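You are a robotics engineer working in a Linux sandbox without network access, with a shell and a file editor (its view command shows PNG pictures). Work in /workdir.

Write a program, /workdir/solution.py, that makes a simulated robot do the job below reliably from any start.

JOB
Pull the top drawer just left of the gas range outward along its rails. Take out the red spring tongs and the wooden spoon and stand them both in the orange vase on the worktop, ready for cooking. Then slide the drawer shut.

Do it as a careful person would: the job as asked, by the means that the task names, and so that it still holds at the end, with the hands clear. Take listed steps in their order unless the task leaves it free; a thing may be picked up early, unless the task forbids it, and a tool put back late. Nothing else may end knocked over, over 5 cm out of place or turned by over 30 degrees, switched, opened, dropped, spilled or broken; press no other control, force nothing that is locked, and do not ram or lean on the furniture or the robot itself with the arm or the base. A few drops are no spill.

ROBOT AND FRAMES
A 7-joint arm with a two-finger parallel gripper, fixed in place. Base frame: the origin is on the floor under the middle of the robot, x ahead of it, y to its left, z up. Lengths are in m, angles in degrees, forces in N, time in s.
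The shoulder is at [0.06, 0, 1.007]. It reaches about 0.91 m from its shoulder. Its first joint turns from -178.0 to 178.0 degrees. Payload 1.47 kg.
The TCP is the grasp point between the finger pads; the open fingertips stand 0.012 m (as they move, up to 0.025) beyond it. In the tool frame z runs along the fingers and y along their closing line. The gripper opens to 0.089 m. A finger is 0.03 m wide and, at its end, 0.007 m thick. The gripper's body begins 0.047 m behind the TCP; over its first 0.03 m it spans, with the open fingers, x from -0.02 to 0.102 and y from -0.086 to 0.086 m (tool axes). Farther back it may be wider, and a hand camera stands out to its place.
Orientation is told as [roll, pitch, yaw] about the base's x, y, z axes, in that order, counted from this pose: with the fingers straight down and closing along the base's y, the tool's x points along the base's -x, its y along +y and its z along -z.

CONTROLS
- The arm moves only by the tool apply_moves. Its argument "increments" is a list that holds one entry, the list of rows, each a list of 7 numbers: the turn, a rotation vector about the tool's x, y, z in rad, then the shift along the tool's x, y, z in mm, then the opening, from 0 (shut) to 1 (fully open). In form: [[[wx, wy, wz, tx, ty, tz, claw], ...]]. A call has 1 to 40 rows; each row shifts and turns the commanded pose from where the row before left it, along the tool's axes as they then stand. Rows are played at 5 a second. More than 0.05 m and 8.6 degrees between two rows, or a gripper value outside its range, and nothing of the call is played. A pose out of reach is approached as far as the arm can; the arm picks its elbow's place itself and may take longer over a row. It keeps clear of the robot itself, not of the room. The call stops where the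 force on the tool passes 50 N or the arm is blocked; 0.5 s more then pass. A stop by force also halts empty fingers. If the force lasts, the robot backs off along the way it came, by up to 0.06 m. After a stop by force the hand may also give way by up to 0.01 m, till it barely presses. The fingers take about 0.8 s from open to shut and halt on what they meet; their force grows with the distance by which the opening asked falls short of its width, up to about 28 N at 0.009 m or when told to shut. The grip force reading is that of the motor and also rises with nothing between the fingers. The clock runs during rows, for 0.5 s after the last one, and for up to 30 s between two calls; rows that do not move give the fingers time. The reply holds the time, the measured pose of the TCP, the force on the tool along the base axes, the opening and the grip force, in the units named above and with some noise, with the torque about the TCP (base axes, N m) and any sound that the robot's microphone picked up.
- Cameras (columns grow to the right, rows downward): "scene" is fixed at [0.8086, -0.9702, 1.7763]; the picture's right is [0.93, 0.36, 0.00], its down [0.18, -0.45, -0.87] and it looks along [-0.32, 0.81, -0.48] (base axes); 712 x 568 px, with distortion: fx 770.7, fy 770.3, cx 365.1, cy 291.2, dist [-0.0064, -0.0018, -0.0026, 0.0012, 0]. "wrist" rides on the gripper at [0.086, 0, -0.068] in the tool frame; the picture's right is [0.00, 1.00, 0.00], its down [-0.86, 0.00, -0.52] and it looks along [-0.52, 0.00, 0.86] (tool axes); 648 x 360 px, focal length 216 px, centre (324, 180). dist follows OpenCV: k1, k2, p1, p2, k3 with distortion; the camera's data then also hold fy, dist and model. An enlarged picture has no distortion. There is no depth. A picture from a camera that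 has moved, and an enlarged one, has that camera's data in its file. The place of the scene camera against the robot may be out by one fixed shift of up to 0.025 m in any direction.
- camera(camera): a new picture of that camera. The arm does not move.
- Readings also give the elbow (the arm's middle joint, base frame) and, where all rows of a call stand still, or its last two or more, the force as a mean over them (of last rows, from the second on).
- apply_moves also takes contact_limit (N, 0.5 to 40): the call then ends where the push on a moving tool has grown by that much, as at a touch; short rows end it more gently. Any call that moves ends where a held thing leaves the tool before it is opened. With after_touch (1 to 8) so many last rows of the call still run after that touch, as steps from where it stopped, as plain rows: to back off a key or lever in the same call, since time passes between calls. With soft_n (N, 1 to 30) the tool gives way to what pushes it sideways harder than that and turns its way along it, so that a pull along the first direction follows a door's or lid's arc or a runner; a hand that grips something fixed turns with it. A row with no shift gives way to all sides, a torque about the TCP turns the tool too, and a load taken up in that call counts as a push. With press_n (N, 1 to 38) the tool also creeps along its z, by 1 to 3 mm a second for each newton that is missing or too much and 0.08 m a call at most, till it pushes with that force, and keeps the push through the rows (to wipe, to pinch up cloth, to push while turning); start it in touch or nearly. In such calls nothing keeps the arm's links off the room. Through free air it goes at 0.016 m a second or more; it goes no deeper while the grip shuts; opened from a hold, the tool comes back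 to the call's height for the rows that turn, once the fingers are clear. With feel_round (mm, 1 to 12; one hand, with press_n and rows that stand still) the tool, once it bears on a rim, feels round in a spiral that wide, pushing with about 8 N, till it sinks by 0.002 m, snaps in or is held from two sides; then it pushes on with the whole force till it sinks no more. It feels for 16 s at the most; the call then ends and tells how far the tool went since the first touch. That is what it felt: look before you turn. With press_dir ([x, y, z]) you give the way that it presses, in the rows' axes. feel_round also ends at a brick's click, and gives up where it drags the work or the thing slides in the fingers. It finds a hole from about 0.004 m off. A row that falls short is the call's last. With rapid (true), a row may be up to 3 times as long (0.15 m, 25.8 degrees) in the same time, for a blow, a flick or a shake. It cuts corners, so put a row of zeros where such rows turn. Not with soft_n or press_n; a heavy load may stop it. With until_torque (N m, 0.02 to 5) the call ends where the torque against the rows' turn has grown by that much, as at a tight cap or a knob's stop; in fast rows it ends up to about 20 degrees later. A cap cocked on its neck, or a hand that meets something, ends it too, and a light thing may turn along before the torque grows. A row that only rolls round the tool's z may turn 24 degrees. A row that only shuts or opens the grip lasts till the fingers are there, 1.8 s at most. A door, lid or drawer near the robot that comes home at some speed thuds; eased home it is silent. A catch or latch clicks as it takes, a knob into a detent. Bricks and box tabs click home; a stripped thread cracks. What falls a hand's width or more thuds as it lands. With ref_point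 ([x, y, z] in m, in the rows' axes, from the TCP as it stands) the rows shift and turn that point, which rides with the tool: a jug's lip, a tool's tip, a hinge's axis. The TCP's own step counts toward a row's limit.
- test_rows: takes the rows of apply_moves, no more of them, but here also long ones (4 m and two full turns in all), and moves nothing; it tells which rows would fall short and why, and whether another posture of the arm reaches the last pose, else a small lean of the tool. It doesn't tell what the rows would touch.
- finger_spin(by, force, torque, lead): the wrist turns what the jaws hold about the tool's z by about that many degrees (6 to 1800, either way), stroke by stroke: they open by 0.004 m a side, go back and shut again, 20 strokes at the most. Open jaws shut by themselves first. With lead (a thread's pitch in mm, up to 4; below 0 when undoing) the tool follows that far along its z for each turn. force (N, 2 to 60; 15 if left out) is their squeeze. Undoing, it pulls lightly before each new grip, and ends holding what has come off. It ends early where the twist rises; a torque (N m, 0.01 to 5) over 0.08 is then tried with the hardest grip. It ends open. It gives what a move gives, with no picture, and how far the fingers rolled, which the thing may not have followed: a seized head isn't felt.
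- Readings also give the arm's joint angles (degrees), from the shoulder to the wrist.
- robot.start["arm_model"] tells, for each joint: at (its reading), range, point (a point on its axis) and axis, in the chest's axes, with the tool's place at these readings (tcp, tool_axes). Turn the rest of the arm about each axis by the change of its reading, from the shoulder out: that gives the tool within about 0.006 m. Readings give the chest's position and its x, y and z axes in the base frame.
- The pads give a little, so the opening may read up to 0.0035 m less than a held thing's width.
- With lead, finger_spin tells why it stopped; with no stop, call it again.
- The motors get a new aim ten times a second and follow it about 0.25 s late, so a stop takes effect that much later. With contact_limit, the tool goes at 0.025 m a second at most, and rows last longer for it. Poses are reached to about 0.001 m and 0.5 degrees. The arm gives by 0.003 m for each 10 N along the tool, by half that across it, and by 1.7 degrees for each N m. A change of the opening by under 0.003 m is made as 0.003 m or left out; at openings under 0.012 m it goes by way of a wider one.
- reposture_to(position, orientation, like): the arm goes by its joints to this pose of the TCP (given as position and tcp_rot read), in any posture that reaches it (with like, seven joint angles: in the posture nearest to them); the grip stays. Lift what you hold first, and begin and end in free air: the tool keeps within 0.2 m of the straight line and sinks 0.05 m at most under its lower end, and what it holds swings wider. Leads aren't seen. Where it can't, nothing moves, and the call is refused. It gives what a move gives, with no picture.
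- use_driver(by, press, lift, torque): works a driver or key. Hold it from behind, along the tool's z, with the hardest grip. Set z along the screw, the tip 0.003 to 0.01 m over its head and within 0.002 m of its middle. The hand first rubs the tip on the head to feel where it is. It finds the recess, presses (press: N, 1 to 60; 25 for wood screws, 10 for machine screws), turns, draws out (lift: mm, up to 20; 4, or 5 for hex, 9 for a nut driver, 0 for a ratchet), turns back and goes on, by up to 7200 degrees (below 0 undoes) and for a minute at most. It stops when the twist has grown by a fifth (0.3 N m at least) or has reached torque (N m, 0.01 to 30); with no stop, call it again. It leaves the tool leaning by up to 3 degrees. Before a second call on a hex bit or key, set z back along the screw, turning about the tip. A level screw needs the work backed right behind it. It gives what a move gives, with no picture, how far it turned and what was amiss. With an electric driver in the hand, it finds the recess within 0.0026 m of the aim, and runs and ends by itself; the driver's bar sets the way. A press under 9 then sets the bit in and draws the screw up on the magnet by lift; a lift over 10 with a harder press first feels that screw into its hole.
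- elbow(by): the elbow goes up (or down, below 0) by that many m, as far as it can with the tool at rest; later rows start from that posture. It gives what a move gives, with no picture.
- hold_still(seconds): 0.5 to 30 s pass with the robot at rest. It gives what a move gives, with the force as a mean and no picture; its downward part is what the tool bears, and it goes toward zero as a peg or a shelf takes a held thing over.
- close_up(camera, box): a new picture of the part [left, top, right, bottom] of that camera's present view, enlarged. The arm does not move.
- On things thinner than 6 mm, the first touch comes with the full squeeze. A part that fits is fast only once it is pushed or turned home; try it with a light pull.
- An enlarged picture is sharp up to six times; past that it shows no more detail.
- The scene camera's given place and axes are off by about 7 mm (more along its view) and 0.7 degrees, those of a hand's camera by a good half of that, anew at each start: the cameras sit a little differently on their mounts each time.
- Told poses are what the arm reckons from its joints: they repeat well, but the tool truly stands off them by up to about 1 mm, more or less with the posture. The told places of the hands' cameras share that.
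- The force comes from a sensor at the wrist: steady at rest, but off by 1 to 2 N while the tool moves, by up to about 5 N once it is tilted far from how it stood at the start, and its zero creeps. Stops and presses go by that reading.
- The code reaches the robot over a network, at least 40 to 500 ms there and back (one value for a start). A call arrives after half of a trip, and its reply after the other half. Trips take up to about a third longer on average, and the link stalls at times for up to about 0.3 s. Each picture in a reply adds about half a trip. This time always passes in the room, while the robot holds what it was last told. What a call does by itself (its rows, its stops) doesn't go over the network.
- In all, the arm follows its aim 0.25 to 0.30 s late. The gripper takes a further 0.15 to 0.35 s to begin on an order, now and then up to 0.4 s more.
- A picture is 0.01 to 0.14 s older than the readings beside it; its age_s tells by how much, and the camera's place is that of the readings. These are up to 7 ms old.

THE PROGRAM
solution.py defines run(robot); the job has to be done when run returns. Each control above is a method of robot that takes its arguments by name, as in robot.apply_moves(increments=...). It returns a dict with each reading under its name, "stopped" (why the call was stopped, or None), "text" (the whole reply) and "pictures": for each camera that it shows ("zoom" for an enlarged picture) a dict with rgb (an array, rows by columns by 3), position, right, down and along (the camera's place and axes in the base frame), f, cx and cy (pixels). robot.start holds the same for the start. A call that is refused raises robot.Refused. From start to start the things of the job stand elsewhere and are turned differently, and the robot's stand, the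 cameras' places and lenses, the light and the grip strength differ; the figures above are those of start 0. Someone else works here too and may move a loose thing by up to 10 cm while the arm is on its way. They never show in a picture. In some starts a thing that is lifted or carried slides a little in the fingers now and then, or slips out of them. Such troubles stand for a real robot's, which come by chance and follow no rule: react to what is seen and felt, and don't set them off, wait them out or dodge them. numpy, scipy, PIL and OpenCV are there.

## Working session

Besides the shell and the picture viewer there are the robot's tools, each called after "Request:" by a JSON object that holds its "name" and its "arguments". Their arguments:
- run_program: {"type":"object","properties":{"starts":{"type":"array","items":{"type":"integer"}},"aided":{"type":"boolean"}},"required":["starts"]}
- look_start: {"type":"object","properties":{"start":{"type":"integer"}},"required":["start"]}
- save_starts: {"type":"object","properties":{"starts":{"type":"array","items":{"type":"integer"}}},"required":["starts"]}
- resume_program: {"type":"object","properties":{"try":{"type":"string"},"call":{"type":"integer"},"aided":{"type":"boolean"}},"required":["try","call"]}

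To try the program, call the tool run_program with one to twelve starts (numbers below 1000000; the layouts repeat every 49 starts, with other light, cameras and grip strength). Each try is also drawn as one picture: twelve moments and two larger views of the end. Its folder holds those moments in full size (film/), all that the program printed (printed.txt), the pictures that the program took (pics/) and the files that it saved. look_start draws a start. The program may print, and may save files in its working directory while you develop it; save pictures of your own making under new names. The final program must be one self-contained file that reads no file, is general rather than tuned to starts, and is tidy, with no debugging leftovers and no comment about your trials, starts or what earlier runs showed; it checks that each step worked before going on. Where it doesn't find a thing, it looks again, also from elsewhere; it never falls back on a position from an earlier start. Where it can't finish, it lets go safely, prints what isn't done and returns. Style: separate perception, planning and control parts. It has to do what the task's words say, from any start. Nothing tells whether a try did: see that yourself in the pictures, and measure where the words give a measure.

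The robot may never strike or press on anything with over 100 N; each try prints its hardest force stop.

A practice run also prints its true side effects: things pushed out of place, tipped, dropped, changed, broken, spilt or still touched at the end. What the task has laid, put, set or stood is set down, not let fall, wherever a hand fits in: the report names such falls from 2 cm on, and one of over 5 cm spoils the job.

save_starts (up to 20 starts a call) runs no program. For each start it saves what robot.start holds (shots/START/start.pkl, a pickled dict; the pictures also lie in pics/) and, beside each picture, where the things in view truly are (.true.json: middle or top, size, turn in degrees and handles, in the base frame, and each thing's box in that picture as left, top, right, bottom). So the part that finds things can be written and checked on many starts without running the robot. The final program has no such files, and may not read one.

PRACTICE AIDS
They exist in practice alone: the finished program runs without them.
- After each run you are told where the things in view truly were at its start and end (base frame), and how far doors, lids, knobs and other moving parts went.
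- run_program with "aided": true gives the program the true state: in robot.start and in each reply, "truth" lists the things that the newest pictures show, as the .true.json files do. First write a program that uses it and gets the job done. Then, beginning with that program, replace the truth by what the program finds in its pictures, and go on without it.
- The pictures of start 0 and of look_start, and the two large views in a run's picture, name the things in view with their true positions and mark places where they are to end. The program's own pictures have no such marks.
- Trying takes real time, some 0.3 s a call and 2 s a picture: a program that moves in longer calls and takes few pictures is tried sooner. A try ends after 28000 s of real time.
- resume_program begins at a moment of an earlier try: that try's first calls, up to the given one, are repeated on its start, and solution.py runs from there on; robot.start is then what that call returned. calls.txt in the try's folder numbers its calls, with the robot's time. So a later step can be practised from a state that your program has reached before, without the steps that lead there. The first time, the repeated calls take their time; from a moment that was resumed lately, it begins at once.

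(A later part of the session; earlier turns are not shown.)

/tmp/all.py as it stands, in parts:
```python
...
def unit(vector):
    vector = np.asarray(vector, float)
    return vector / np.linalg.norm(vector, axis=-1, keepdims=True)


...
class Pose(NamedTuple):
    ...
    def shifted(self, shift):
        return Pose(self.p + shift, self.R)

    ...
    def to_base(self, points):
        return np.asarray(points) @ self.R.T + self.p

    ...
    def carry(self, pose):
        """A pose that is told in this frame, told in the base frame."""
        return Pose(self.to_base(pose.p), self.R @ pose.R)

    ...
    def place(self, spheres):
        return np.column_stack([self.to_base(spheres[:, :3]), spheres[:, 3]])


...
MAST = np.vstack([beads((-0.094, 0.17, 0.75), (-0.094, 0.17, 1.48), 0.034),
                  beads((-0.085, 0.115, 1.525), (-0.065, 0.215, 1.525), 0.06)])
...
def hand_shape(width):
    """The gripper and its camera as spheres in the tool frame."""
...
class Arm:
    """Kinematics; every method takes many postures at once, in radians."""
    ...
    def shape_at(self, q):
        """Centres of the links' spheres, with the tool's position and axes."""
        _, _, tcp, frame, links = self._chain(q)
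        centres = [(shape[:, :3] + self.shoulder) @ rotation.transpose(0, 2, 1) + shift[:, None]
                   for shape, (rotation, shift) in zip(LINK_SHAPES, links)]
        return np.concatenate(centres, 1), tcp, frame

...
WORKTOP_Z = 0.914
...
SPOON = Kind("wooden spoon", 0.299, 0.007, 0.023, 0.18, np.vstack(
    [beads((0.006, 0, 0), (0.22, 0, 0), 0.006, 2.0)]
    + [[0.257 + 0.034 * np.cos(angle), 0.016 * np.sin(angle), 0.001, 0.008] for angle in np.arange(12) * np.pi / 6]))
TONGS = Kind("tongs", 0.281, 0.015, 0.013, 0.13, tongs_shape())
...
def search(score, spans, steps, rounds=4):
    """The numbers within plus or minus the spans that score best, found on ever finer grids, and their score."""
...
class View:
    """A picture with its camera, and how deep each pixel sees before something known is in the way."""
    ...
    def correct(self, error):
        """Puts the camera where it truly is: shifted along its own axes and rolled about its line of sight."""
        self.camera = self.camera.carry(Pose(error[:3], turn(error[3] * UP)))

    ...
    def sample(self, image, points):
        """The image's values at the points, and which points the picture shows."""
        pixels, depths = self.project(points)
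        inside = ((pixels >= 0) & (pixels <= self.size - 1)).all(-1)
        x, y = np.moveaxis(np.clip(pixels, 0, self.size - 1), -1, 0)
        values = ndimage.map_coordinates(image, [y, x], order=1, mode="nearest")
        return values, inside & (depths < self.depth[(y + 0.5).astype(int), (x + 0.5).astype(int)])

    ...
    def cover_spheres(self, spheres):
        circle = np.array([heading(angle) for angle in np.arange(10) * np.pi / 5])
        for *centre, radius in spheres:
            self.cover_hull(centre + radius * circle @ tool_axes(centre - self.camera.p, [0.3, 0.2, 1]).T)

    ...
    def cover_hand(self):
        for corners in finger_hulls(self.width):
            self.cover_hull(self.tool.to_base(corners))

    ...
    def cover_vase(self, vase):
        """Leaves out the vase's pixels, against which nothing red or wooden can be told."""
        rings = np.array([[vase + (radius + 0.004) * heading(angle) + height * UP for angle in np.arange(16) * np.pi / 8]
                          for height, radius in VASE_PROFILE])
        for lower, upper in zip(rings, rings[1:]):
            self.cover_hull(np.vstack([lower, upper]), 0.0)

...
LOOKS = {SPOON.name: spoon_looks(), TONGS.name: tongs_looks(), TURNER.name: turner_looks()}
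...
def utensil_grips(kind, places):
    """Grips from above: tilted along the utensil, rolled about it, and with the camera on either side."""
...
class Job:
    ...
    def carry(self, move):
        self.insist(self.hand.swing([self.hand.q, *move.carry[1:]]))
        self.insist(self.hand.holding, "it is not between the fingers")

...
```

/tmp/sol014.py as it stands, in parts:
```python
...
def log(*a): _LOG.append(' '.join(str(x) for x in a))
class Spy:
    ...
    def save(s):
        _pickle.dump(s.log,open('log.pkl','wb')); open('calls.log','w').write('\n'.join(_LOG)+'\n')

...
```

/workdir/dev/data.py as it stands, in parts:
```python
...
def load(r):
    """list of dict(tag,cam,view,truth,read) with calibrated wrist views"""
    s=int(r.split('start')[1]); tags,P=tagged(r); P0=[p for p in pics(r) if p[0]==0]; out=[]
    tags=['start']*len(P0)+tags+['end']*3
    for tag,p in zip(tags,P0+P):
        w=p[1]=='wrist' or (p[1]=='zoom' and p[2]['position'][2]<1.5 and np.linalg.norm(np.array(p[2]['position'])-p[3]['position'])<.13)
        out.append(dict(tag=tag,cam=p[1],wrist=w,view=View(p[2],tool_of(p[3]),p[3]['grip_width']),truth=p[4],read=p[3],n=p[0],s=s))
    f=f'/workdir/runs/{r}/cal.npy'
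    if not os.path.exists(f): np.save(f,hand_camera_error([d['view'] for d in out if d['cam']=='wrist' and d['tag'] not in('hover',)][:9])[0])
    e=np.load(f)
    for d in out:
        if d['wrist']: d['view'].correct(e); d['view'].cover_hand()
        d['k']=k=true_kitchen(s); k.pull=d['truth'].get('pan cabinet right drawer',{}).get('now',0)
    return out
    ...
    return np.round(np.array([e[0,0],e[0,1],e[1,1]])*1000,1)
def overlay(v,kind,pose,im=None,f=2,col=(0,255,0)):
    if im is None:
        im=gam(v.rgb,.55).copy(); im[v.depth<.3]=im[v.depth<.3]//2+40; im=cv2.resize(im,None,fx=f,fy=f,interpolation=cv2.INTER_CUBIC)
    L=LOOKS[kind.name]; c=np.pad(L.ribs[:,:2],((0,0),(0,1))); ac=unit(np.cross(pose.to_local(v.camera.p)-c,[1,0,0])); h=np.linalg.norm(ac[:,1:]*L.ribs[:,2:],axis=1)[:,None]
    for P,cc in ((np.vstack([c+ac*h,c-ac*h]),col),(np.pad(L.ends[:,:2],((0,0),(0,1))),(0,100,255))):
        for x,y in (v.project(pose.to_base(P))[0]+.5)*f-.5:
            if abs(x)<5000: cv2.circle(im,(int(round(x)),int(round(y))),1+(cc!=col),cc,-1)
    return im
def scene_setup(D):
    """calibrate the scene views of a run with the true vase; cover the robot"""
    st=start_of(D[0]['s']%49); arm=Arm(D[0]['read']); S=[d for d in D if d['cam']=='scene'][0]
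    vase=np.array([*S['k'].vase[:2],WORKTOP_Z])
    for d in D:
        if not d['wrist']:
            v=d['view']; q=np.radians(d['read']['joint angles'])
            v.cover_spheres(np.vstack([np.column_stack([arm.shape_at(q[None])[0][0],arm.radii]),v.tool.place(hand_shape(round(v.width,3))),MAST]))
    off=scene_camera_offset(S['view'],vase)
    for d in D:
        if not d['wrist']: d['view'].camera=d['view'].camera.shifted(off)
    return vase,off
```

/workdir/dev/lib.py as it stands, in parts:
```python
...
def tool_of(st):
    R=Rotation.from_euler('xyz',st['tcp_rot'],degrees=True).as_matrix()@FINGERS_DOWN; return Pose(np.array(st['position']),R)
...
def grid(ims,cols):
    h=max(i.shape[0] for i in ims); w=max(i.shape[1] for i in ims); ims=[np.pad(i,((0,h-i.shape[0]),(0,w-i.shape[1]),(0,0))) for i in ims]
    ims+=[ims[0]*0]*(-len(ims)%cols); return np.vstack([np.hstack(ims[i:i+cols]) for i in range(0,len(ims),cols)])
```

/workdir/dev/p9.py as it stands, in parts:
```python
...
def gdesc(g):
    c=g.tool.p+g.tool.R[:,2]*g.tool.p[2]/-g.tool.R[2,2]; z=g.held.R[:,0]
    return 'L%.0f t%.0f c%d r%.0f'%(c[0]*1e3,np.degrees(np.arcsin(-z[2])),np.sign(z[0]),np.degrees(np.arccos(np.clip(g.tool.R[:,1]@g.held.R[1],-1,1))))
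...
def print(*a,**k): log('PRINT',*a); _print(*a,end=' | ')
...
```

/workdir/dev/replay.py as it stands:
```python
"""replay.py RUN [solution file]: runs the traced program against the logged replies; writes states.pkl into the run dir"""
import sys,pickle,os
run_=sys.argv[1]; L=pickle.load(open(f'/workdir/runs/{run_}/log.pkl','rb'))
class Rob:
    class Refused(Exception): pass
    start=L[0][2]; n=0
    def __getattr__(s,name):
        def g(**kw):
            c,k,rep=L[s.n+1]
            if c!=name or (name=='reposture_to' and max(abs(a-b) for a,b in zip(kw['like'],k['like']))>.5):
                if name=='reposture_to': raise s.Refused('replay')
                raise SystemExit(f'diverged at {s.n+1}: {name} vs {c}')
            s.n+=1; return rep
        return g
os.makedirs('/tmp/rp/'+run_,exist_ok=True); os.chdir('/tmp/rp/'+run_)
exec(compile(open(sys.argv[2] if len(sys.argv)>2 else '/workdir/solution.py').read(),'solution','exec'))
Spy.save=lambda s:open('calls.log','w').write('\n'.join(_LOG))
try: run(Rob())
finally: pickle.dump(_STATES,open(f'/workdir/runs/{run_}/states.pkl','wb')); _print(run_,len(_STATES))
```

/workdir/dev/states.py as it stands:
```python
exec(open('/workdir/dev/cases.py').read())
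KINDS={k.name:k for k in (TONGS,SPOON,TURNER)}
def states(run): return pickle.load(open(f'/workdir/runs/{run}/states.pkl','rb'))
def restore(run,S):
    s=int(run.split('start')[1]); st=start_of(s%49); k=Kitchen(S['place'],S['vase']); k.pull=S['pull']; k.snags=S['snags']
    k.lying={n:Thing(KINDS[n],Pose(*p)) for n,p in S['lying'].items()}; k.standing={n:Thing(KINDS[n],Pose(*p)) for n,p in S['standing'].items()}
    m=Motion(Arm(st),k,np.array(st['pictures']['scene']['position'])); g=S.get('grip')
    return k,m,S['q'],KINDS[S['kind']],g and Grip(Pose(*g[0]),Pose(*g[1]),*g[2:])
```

View /tmp/v/a.png

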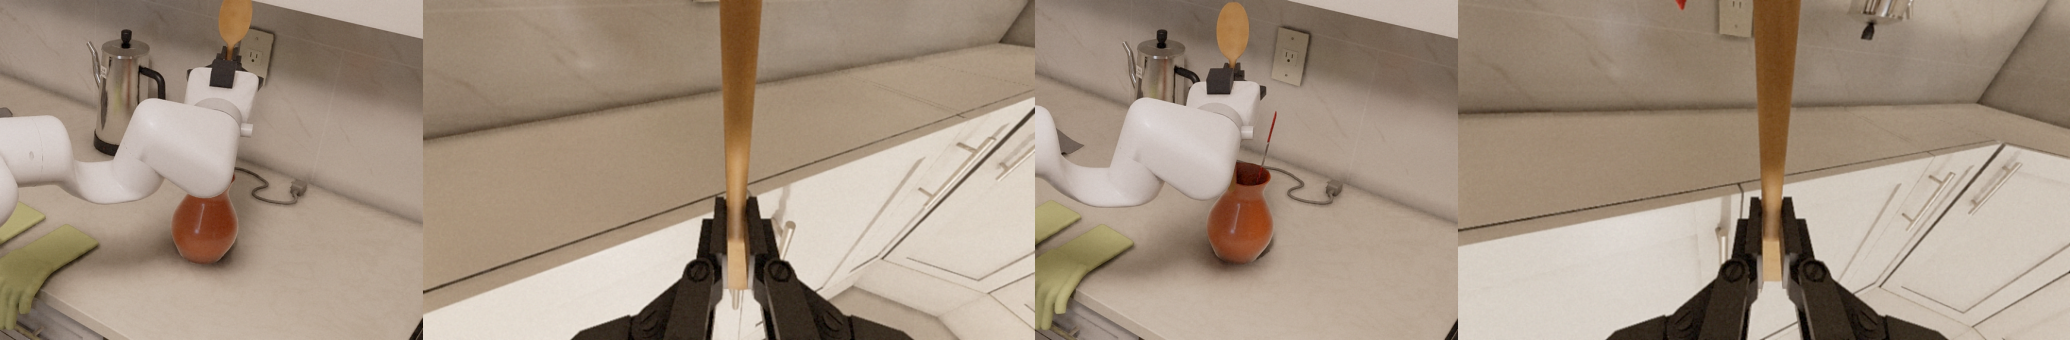

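```bash
cd /workdir
cat > dev/hovers.py <<'E'
"""collects the held_now pictures of traced runs -> /tmp/hov.pkl"""
import sys,pickle,re,os,numpy as np
out=[]
for run in sorted(r for r in os.listdir('/workdir/runs') if r[:3] in sys.argv[1:]):
    L=pickle.load(open(f'/workdir/runs/{run}/log.pkl','rb')); lines=open(f'/workdir/runs/{run}/calls.log').read().split('\n')
    sv=[l for l in lines if l.startswith('< survey')][0]; cam=np.array(eval(re.search(r"'cam', (\[.*?\])",sv).group(1)))/1e3; sc=np.array(eval(re.search(r"'scene', (\[.*?\])",sv).group(1)))/1e3
    n=0; seen=set()
    for l in lines:
        m=re.match(r'  #(\d+)',l)
        if m: n=int(m.group(1))
        if l.startswith('> carry_out'): plan=l
        if l.startswith('< held_now') and L[n+1][0]=='close_up' and n not in seen:
            seen.add(n); T={}
            for c,k,rep in L[:n+3]:
                for t in rep.get('truth',[]) or []: T[t['name']]=t
            out.append(dict(run=run,n=n,plan=plan,read={k:v for k,v in L[n][2].items() if k not in('pictures','truth')},zoom=L[n+1][2]['pictures']['zoom'],wrist=L[n+2][2]['pictures']['wrist'],truth=T,cam=cam,scene=sc,line=l))
pickle.dump(out,open('/tmp/hov.pkl','wb')); print(len(out))
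E
cat > dev/hovlib.py <<'E'
exec(open('/workdir/dev/states.py').read())
exec('def overlay'+open('/workdir/dev/data.py').read().split('def overlay')[1].split('def scene_setup')[0])
H=pickle.load(open('/tmp/hov.pkl','rb'))
G={k.name:utensil_grips(k,(0.19,0.2) if k is SPOON else (0.195,0.215,0.25)) for k in (SPOON,TONGS)}
def short(g): d=gdesc(g).split(); return ' '.join([d[0]]+d[2:])
def setup(h):
    kind=TONGS if 'tongs' in h['plan'] else SPOON; tool=tool_of(h['read']); w=h['read']['grip_width']; s=int(h['run'].split('start')[1]); arm=Arm(start_of(s%49))
    W=View(h['wrist'],tool,w); W.correct(h['cam']); W.cover_hand(); Z=View(h['zoom']); Z.camera=Z.camera.shifted(h['scene'])
    Z.cover_spheres(np.vstack([np.column_stack([arm.shape_at(np.radians(h['read']['joint angles'])[None])[0][0],arm.radii]),tool.place(hand_shape(w)),MAST]))
    vase=np.array([*h['truth']['vase']['centre'][:2],WORKTOP_Z])
    for v in (W,Z): v.cover_vase(vase)
    gs=[g for g in G[kind.name] if short(g).replace('t-0','t0')+' ' in h['plan'].replace('t-0','t0')]; t=h['truth'][kind.name]
    g=min(gs,key=lambda g:np.linalg.norm(tool.carry(g.held).to_base([.117 if kind is TONGS else .09,0,0])-t['handles'][0])) if gs else None
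    return kind,tool,W,Z,g,vase,t
def spoon_truth(tool,g,t):
    x=unit(np.array(t['centre'])-t['handles'][0]); x=unit(x-tool.R[:,1]*(x@tool.R[:,1])); z=np.cross(x,(tool.R@g.held.R)[:,1])
    return Pose((np.array(t['centre'])+t['handles'][0])/2-.1195*x,np.column_stack([x,np.cross(z,x),z]))
E
python dev/hovers.py 014; cat > /tmp/t16.py <<'E'
exec(open('/workdir/dev/hovlib.py').read())
ims=[]; xs=np.arange(.06,.21,.015); print(xs.round(3))
for h in H:
    if 'spoon' not in h['plan'] or 'stand' not in h['plan']: continue
    kind,tool,W,Z,g,vase,t=setup(h)
    if tool.p[2]<1.25: continue
    P=spoon_truth(tool,g,t); im=LOOKS[SPOON.name].colour(*W.logs); rs=[]
    for x in xs:
        ys=np.arange(-.012,.012,.0001); v,sh=W.sample(im,P.to_base(np.c_[0*ys+x,ys,0*ys]))
        if not sh.all(): rs.append(0); continue
        d=np.gradient(ndimage.gaussian_filter1d(v,2)); rs.append((ys[120+np.argmin(d[120:])]-ys[np.argmax(d[:120])])*1e3)
    print(h['run'][9:],short(g),'prior foot err',(tool.R.T@(tool.carry(g.held).p-P.p)*1e3).round(),'w%.1f'%(W.width*1e3),np.round(rs,1))
    ims.append(overlay(W,SPOON,P,None,2)[:,450:-450])
save('/tmp/v/a.png',cv2.resize(grid(ims[:8],8),None,fx=.62,fy=.62,interpolation=cv2.INTER_AREA))
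E
OMP_NUM_THREADS=1 python /tmp/t16.py
```

```text
77
[0.06  0.075 0.09  0.105 0.12  0.135 0.15  0.165 0.18  0.195]Traceback (most recent call last):
  File "/tmp/t16.py", line 7, in <module>
    P=spoon_truth(tool,g,t); im=LOOKS[SPOON.name].colour(*W.logs); rs=[]
  File "<string>", line 16, in spoon_truth
AttributeError: 'NoneType' object has no attribute 'held'
```

View /tmp/v/a.png

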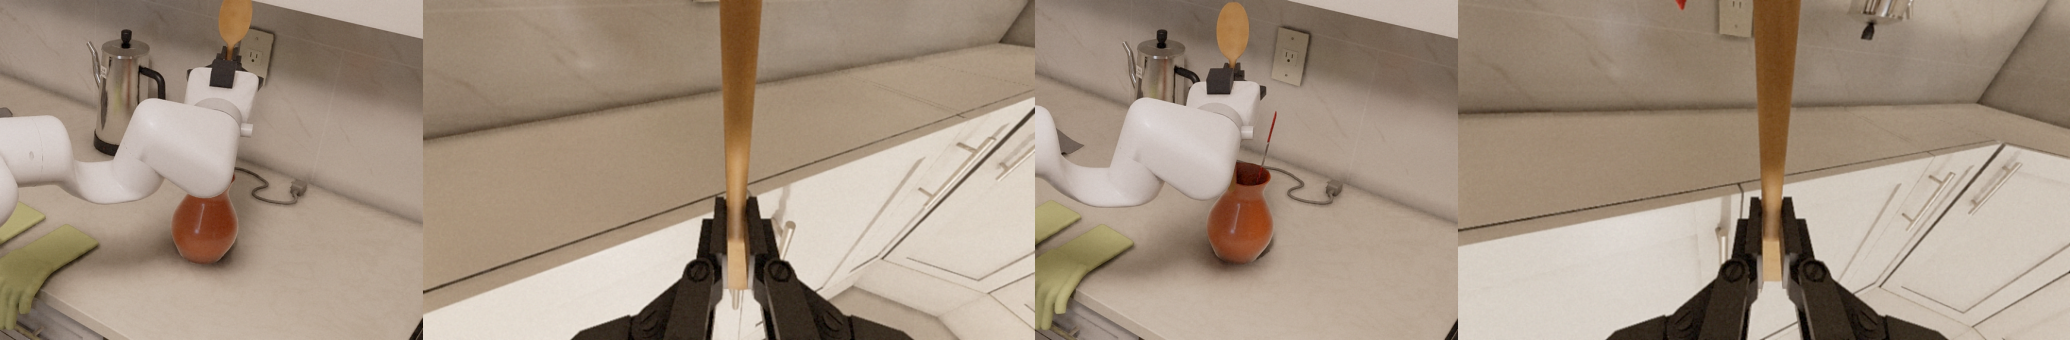

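```bash
cd /workdir && ls -la . src dev && wc -l src/*.py
```

```text
.:
total 168
drwxr-xr-x  8 agent agent   4096 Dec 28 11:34 .
drwxr-xr-x 22 root  root    4096 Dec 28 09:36 ..
-rwxr-xr-x  1 agent agent    187 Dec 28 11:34 build.sh
drwxr-xr-x  2 agent agent   4096 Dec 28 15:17 dev
-rw-r--r--  1 agent agent    799 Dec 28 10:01 layouts.py
drwxr-xr-x  2 agent agent   4096 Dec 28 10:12 pics
drwxr-xr-x 50 agent agent   4096 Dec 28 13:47 runs
drwxr-xr-x 51 agent agent   4096 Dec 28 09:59 shots
-rw-r--r--  1 agent agent 117947 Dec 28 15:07 solution.py
drwxr-xr-x  2 agent agent   4096 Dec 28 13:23 src
drwxr-xr-x  3 agent agent   4096 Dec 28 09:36 start0
-rw-r--r--  1 agent agent    859 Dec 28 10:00 tab.py

dev:
total 116
drwxr-xr-x 2 agent agent 4096 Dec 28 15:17 .
drwxr-xr-x 8 agent agent 4096 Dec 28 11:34 ..
-rw-r--r-- 1 agent agent 2199 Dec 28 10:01 base.py
-rw-r--r-- 1 agent agent 1272 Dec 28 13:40 cases.py
-rw-r--r-- 1 agent agent 3105 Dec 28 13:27 data.py
-rw-r--r-- 1 agent agent 1170 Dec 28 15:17 hovers.py
-rw-r--r-- 1 agent agent 1479 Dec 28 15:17 hovlib.py
-rw-r--r-- 1 agent agent 2139 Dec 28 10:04 kin0.py
-rw-r--r-- 1 agent agent 1586 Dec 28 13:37 lib.py
-rw-r--r-- 1 agent agent  612 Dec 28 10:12 mont.py
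-rw-r--r-- 1 agent agent  872 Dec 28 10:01 p1.py
-rw-r--r-- 1 agent agent  812 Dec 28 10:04 p2.py
-rw-r--r-- 1 agent agent  971 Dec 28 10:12 p3.py
-rw-r--r-- 1 agent agent 1348 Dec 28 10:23 p4.py
-rw-r--r-- 1 agent agent 2087 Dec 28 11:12 p5.py
-rw-r--r-- 1 agent agent 1112 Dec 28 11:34 p6.py
-rw-r--r-- 1 agent agent 6401 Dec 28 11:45 p7.py
-rw-r--r-- 1 agent agent 4513 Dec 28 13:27 p8.py
-rw-r--r-- 1 agent agent 4251 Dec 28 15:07 p9.py
-rw-r--r-- 1 agent agent  954 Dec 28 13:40 plan_all.py
-rw-r--r-- 1 agent agent 1021 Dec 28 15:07 replay.py
-rw-r--r-- 1 agent agent 1506 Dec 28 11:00 spy.py
-rw-r--r-- 1 agent agent  629 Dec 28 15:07 states.py
-rw-r--r-- 1 agent agent 1876 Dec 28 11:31 survey.json
-rw-r--r-- 1 agent agent 1097 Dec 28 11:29 survey.py
-rw-r--r-- 1 agent agent  677 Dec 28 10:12 tri.py

src:
total 136
drwxr-xr-x 2 agent agent  4096 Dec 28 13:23 .
drwxr-xr-x 8 agent agent  4096 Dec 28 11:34 ..
-rw-r--r-- 1 agent agent   438 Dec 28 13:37 00_head.py
-rw-r--r-- 1 agent agent  4532 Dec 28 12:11 10_geometry.py
-rw-r--r-- 1 agent agent 14408 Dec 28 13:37 20_models.py
-rw-r--r-- 1 agent agent 10935 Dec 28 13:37 30_view.py
-rw-r--r-- 1 agent agent  7915 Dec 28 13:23 32_room.py
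-rw-r--r-- 1 agent agent 11334 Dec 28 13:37 34_things.py
-rw-r--r-- 1 agent agent  9793 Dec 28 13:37 40_motion.py
-rw-r--r-- 1 agent agent  3450 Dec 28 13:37 42_views.py
-rw-r--r-- 1 agent agent  3809 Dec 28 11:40 45_drawer_plans.py
-rw-r--r-- 1 agent agent 20383 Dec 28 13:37 47_utensil_plans.py
-rw-r--r-- 1 agent agent  5328 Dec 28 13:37 60_control.py
-rw-r--r-- 1 agent agent 19865 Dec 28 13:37 70_job.py
    16 src/00_head.py
   123 src/10_geometry.py
   301 src/20_models.py
   218 src/30_view.py
   136 src/32_room.py
   213 src/34_things.py
   186 src/40_motion.py
    62 src/42_views.py
    74 src/45_drawer_plans.py
   394 src/47_utensil_plans.py
   115 src/60_control.py
   415 src/70_job.py
  2253 total
```

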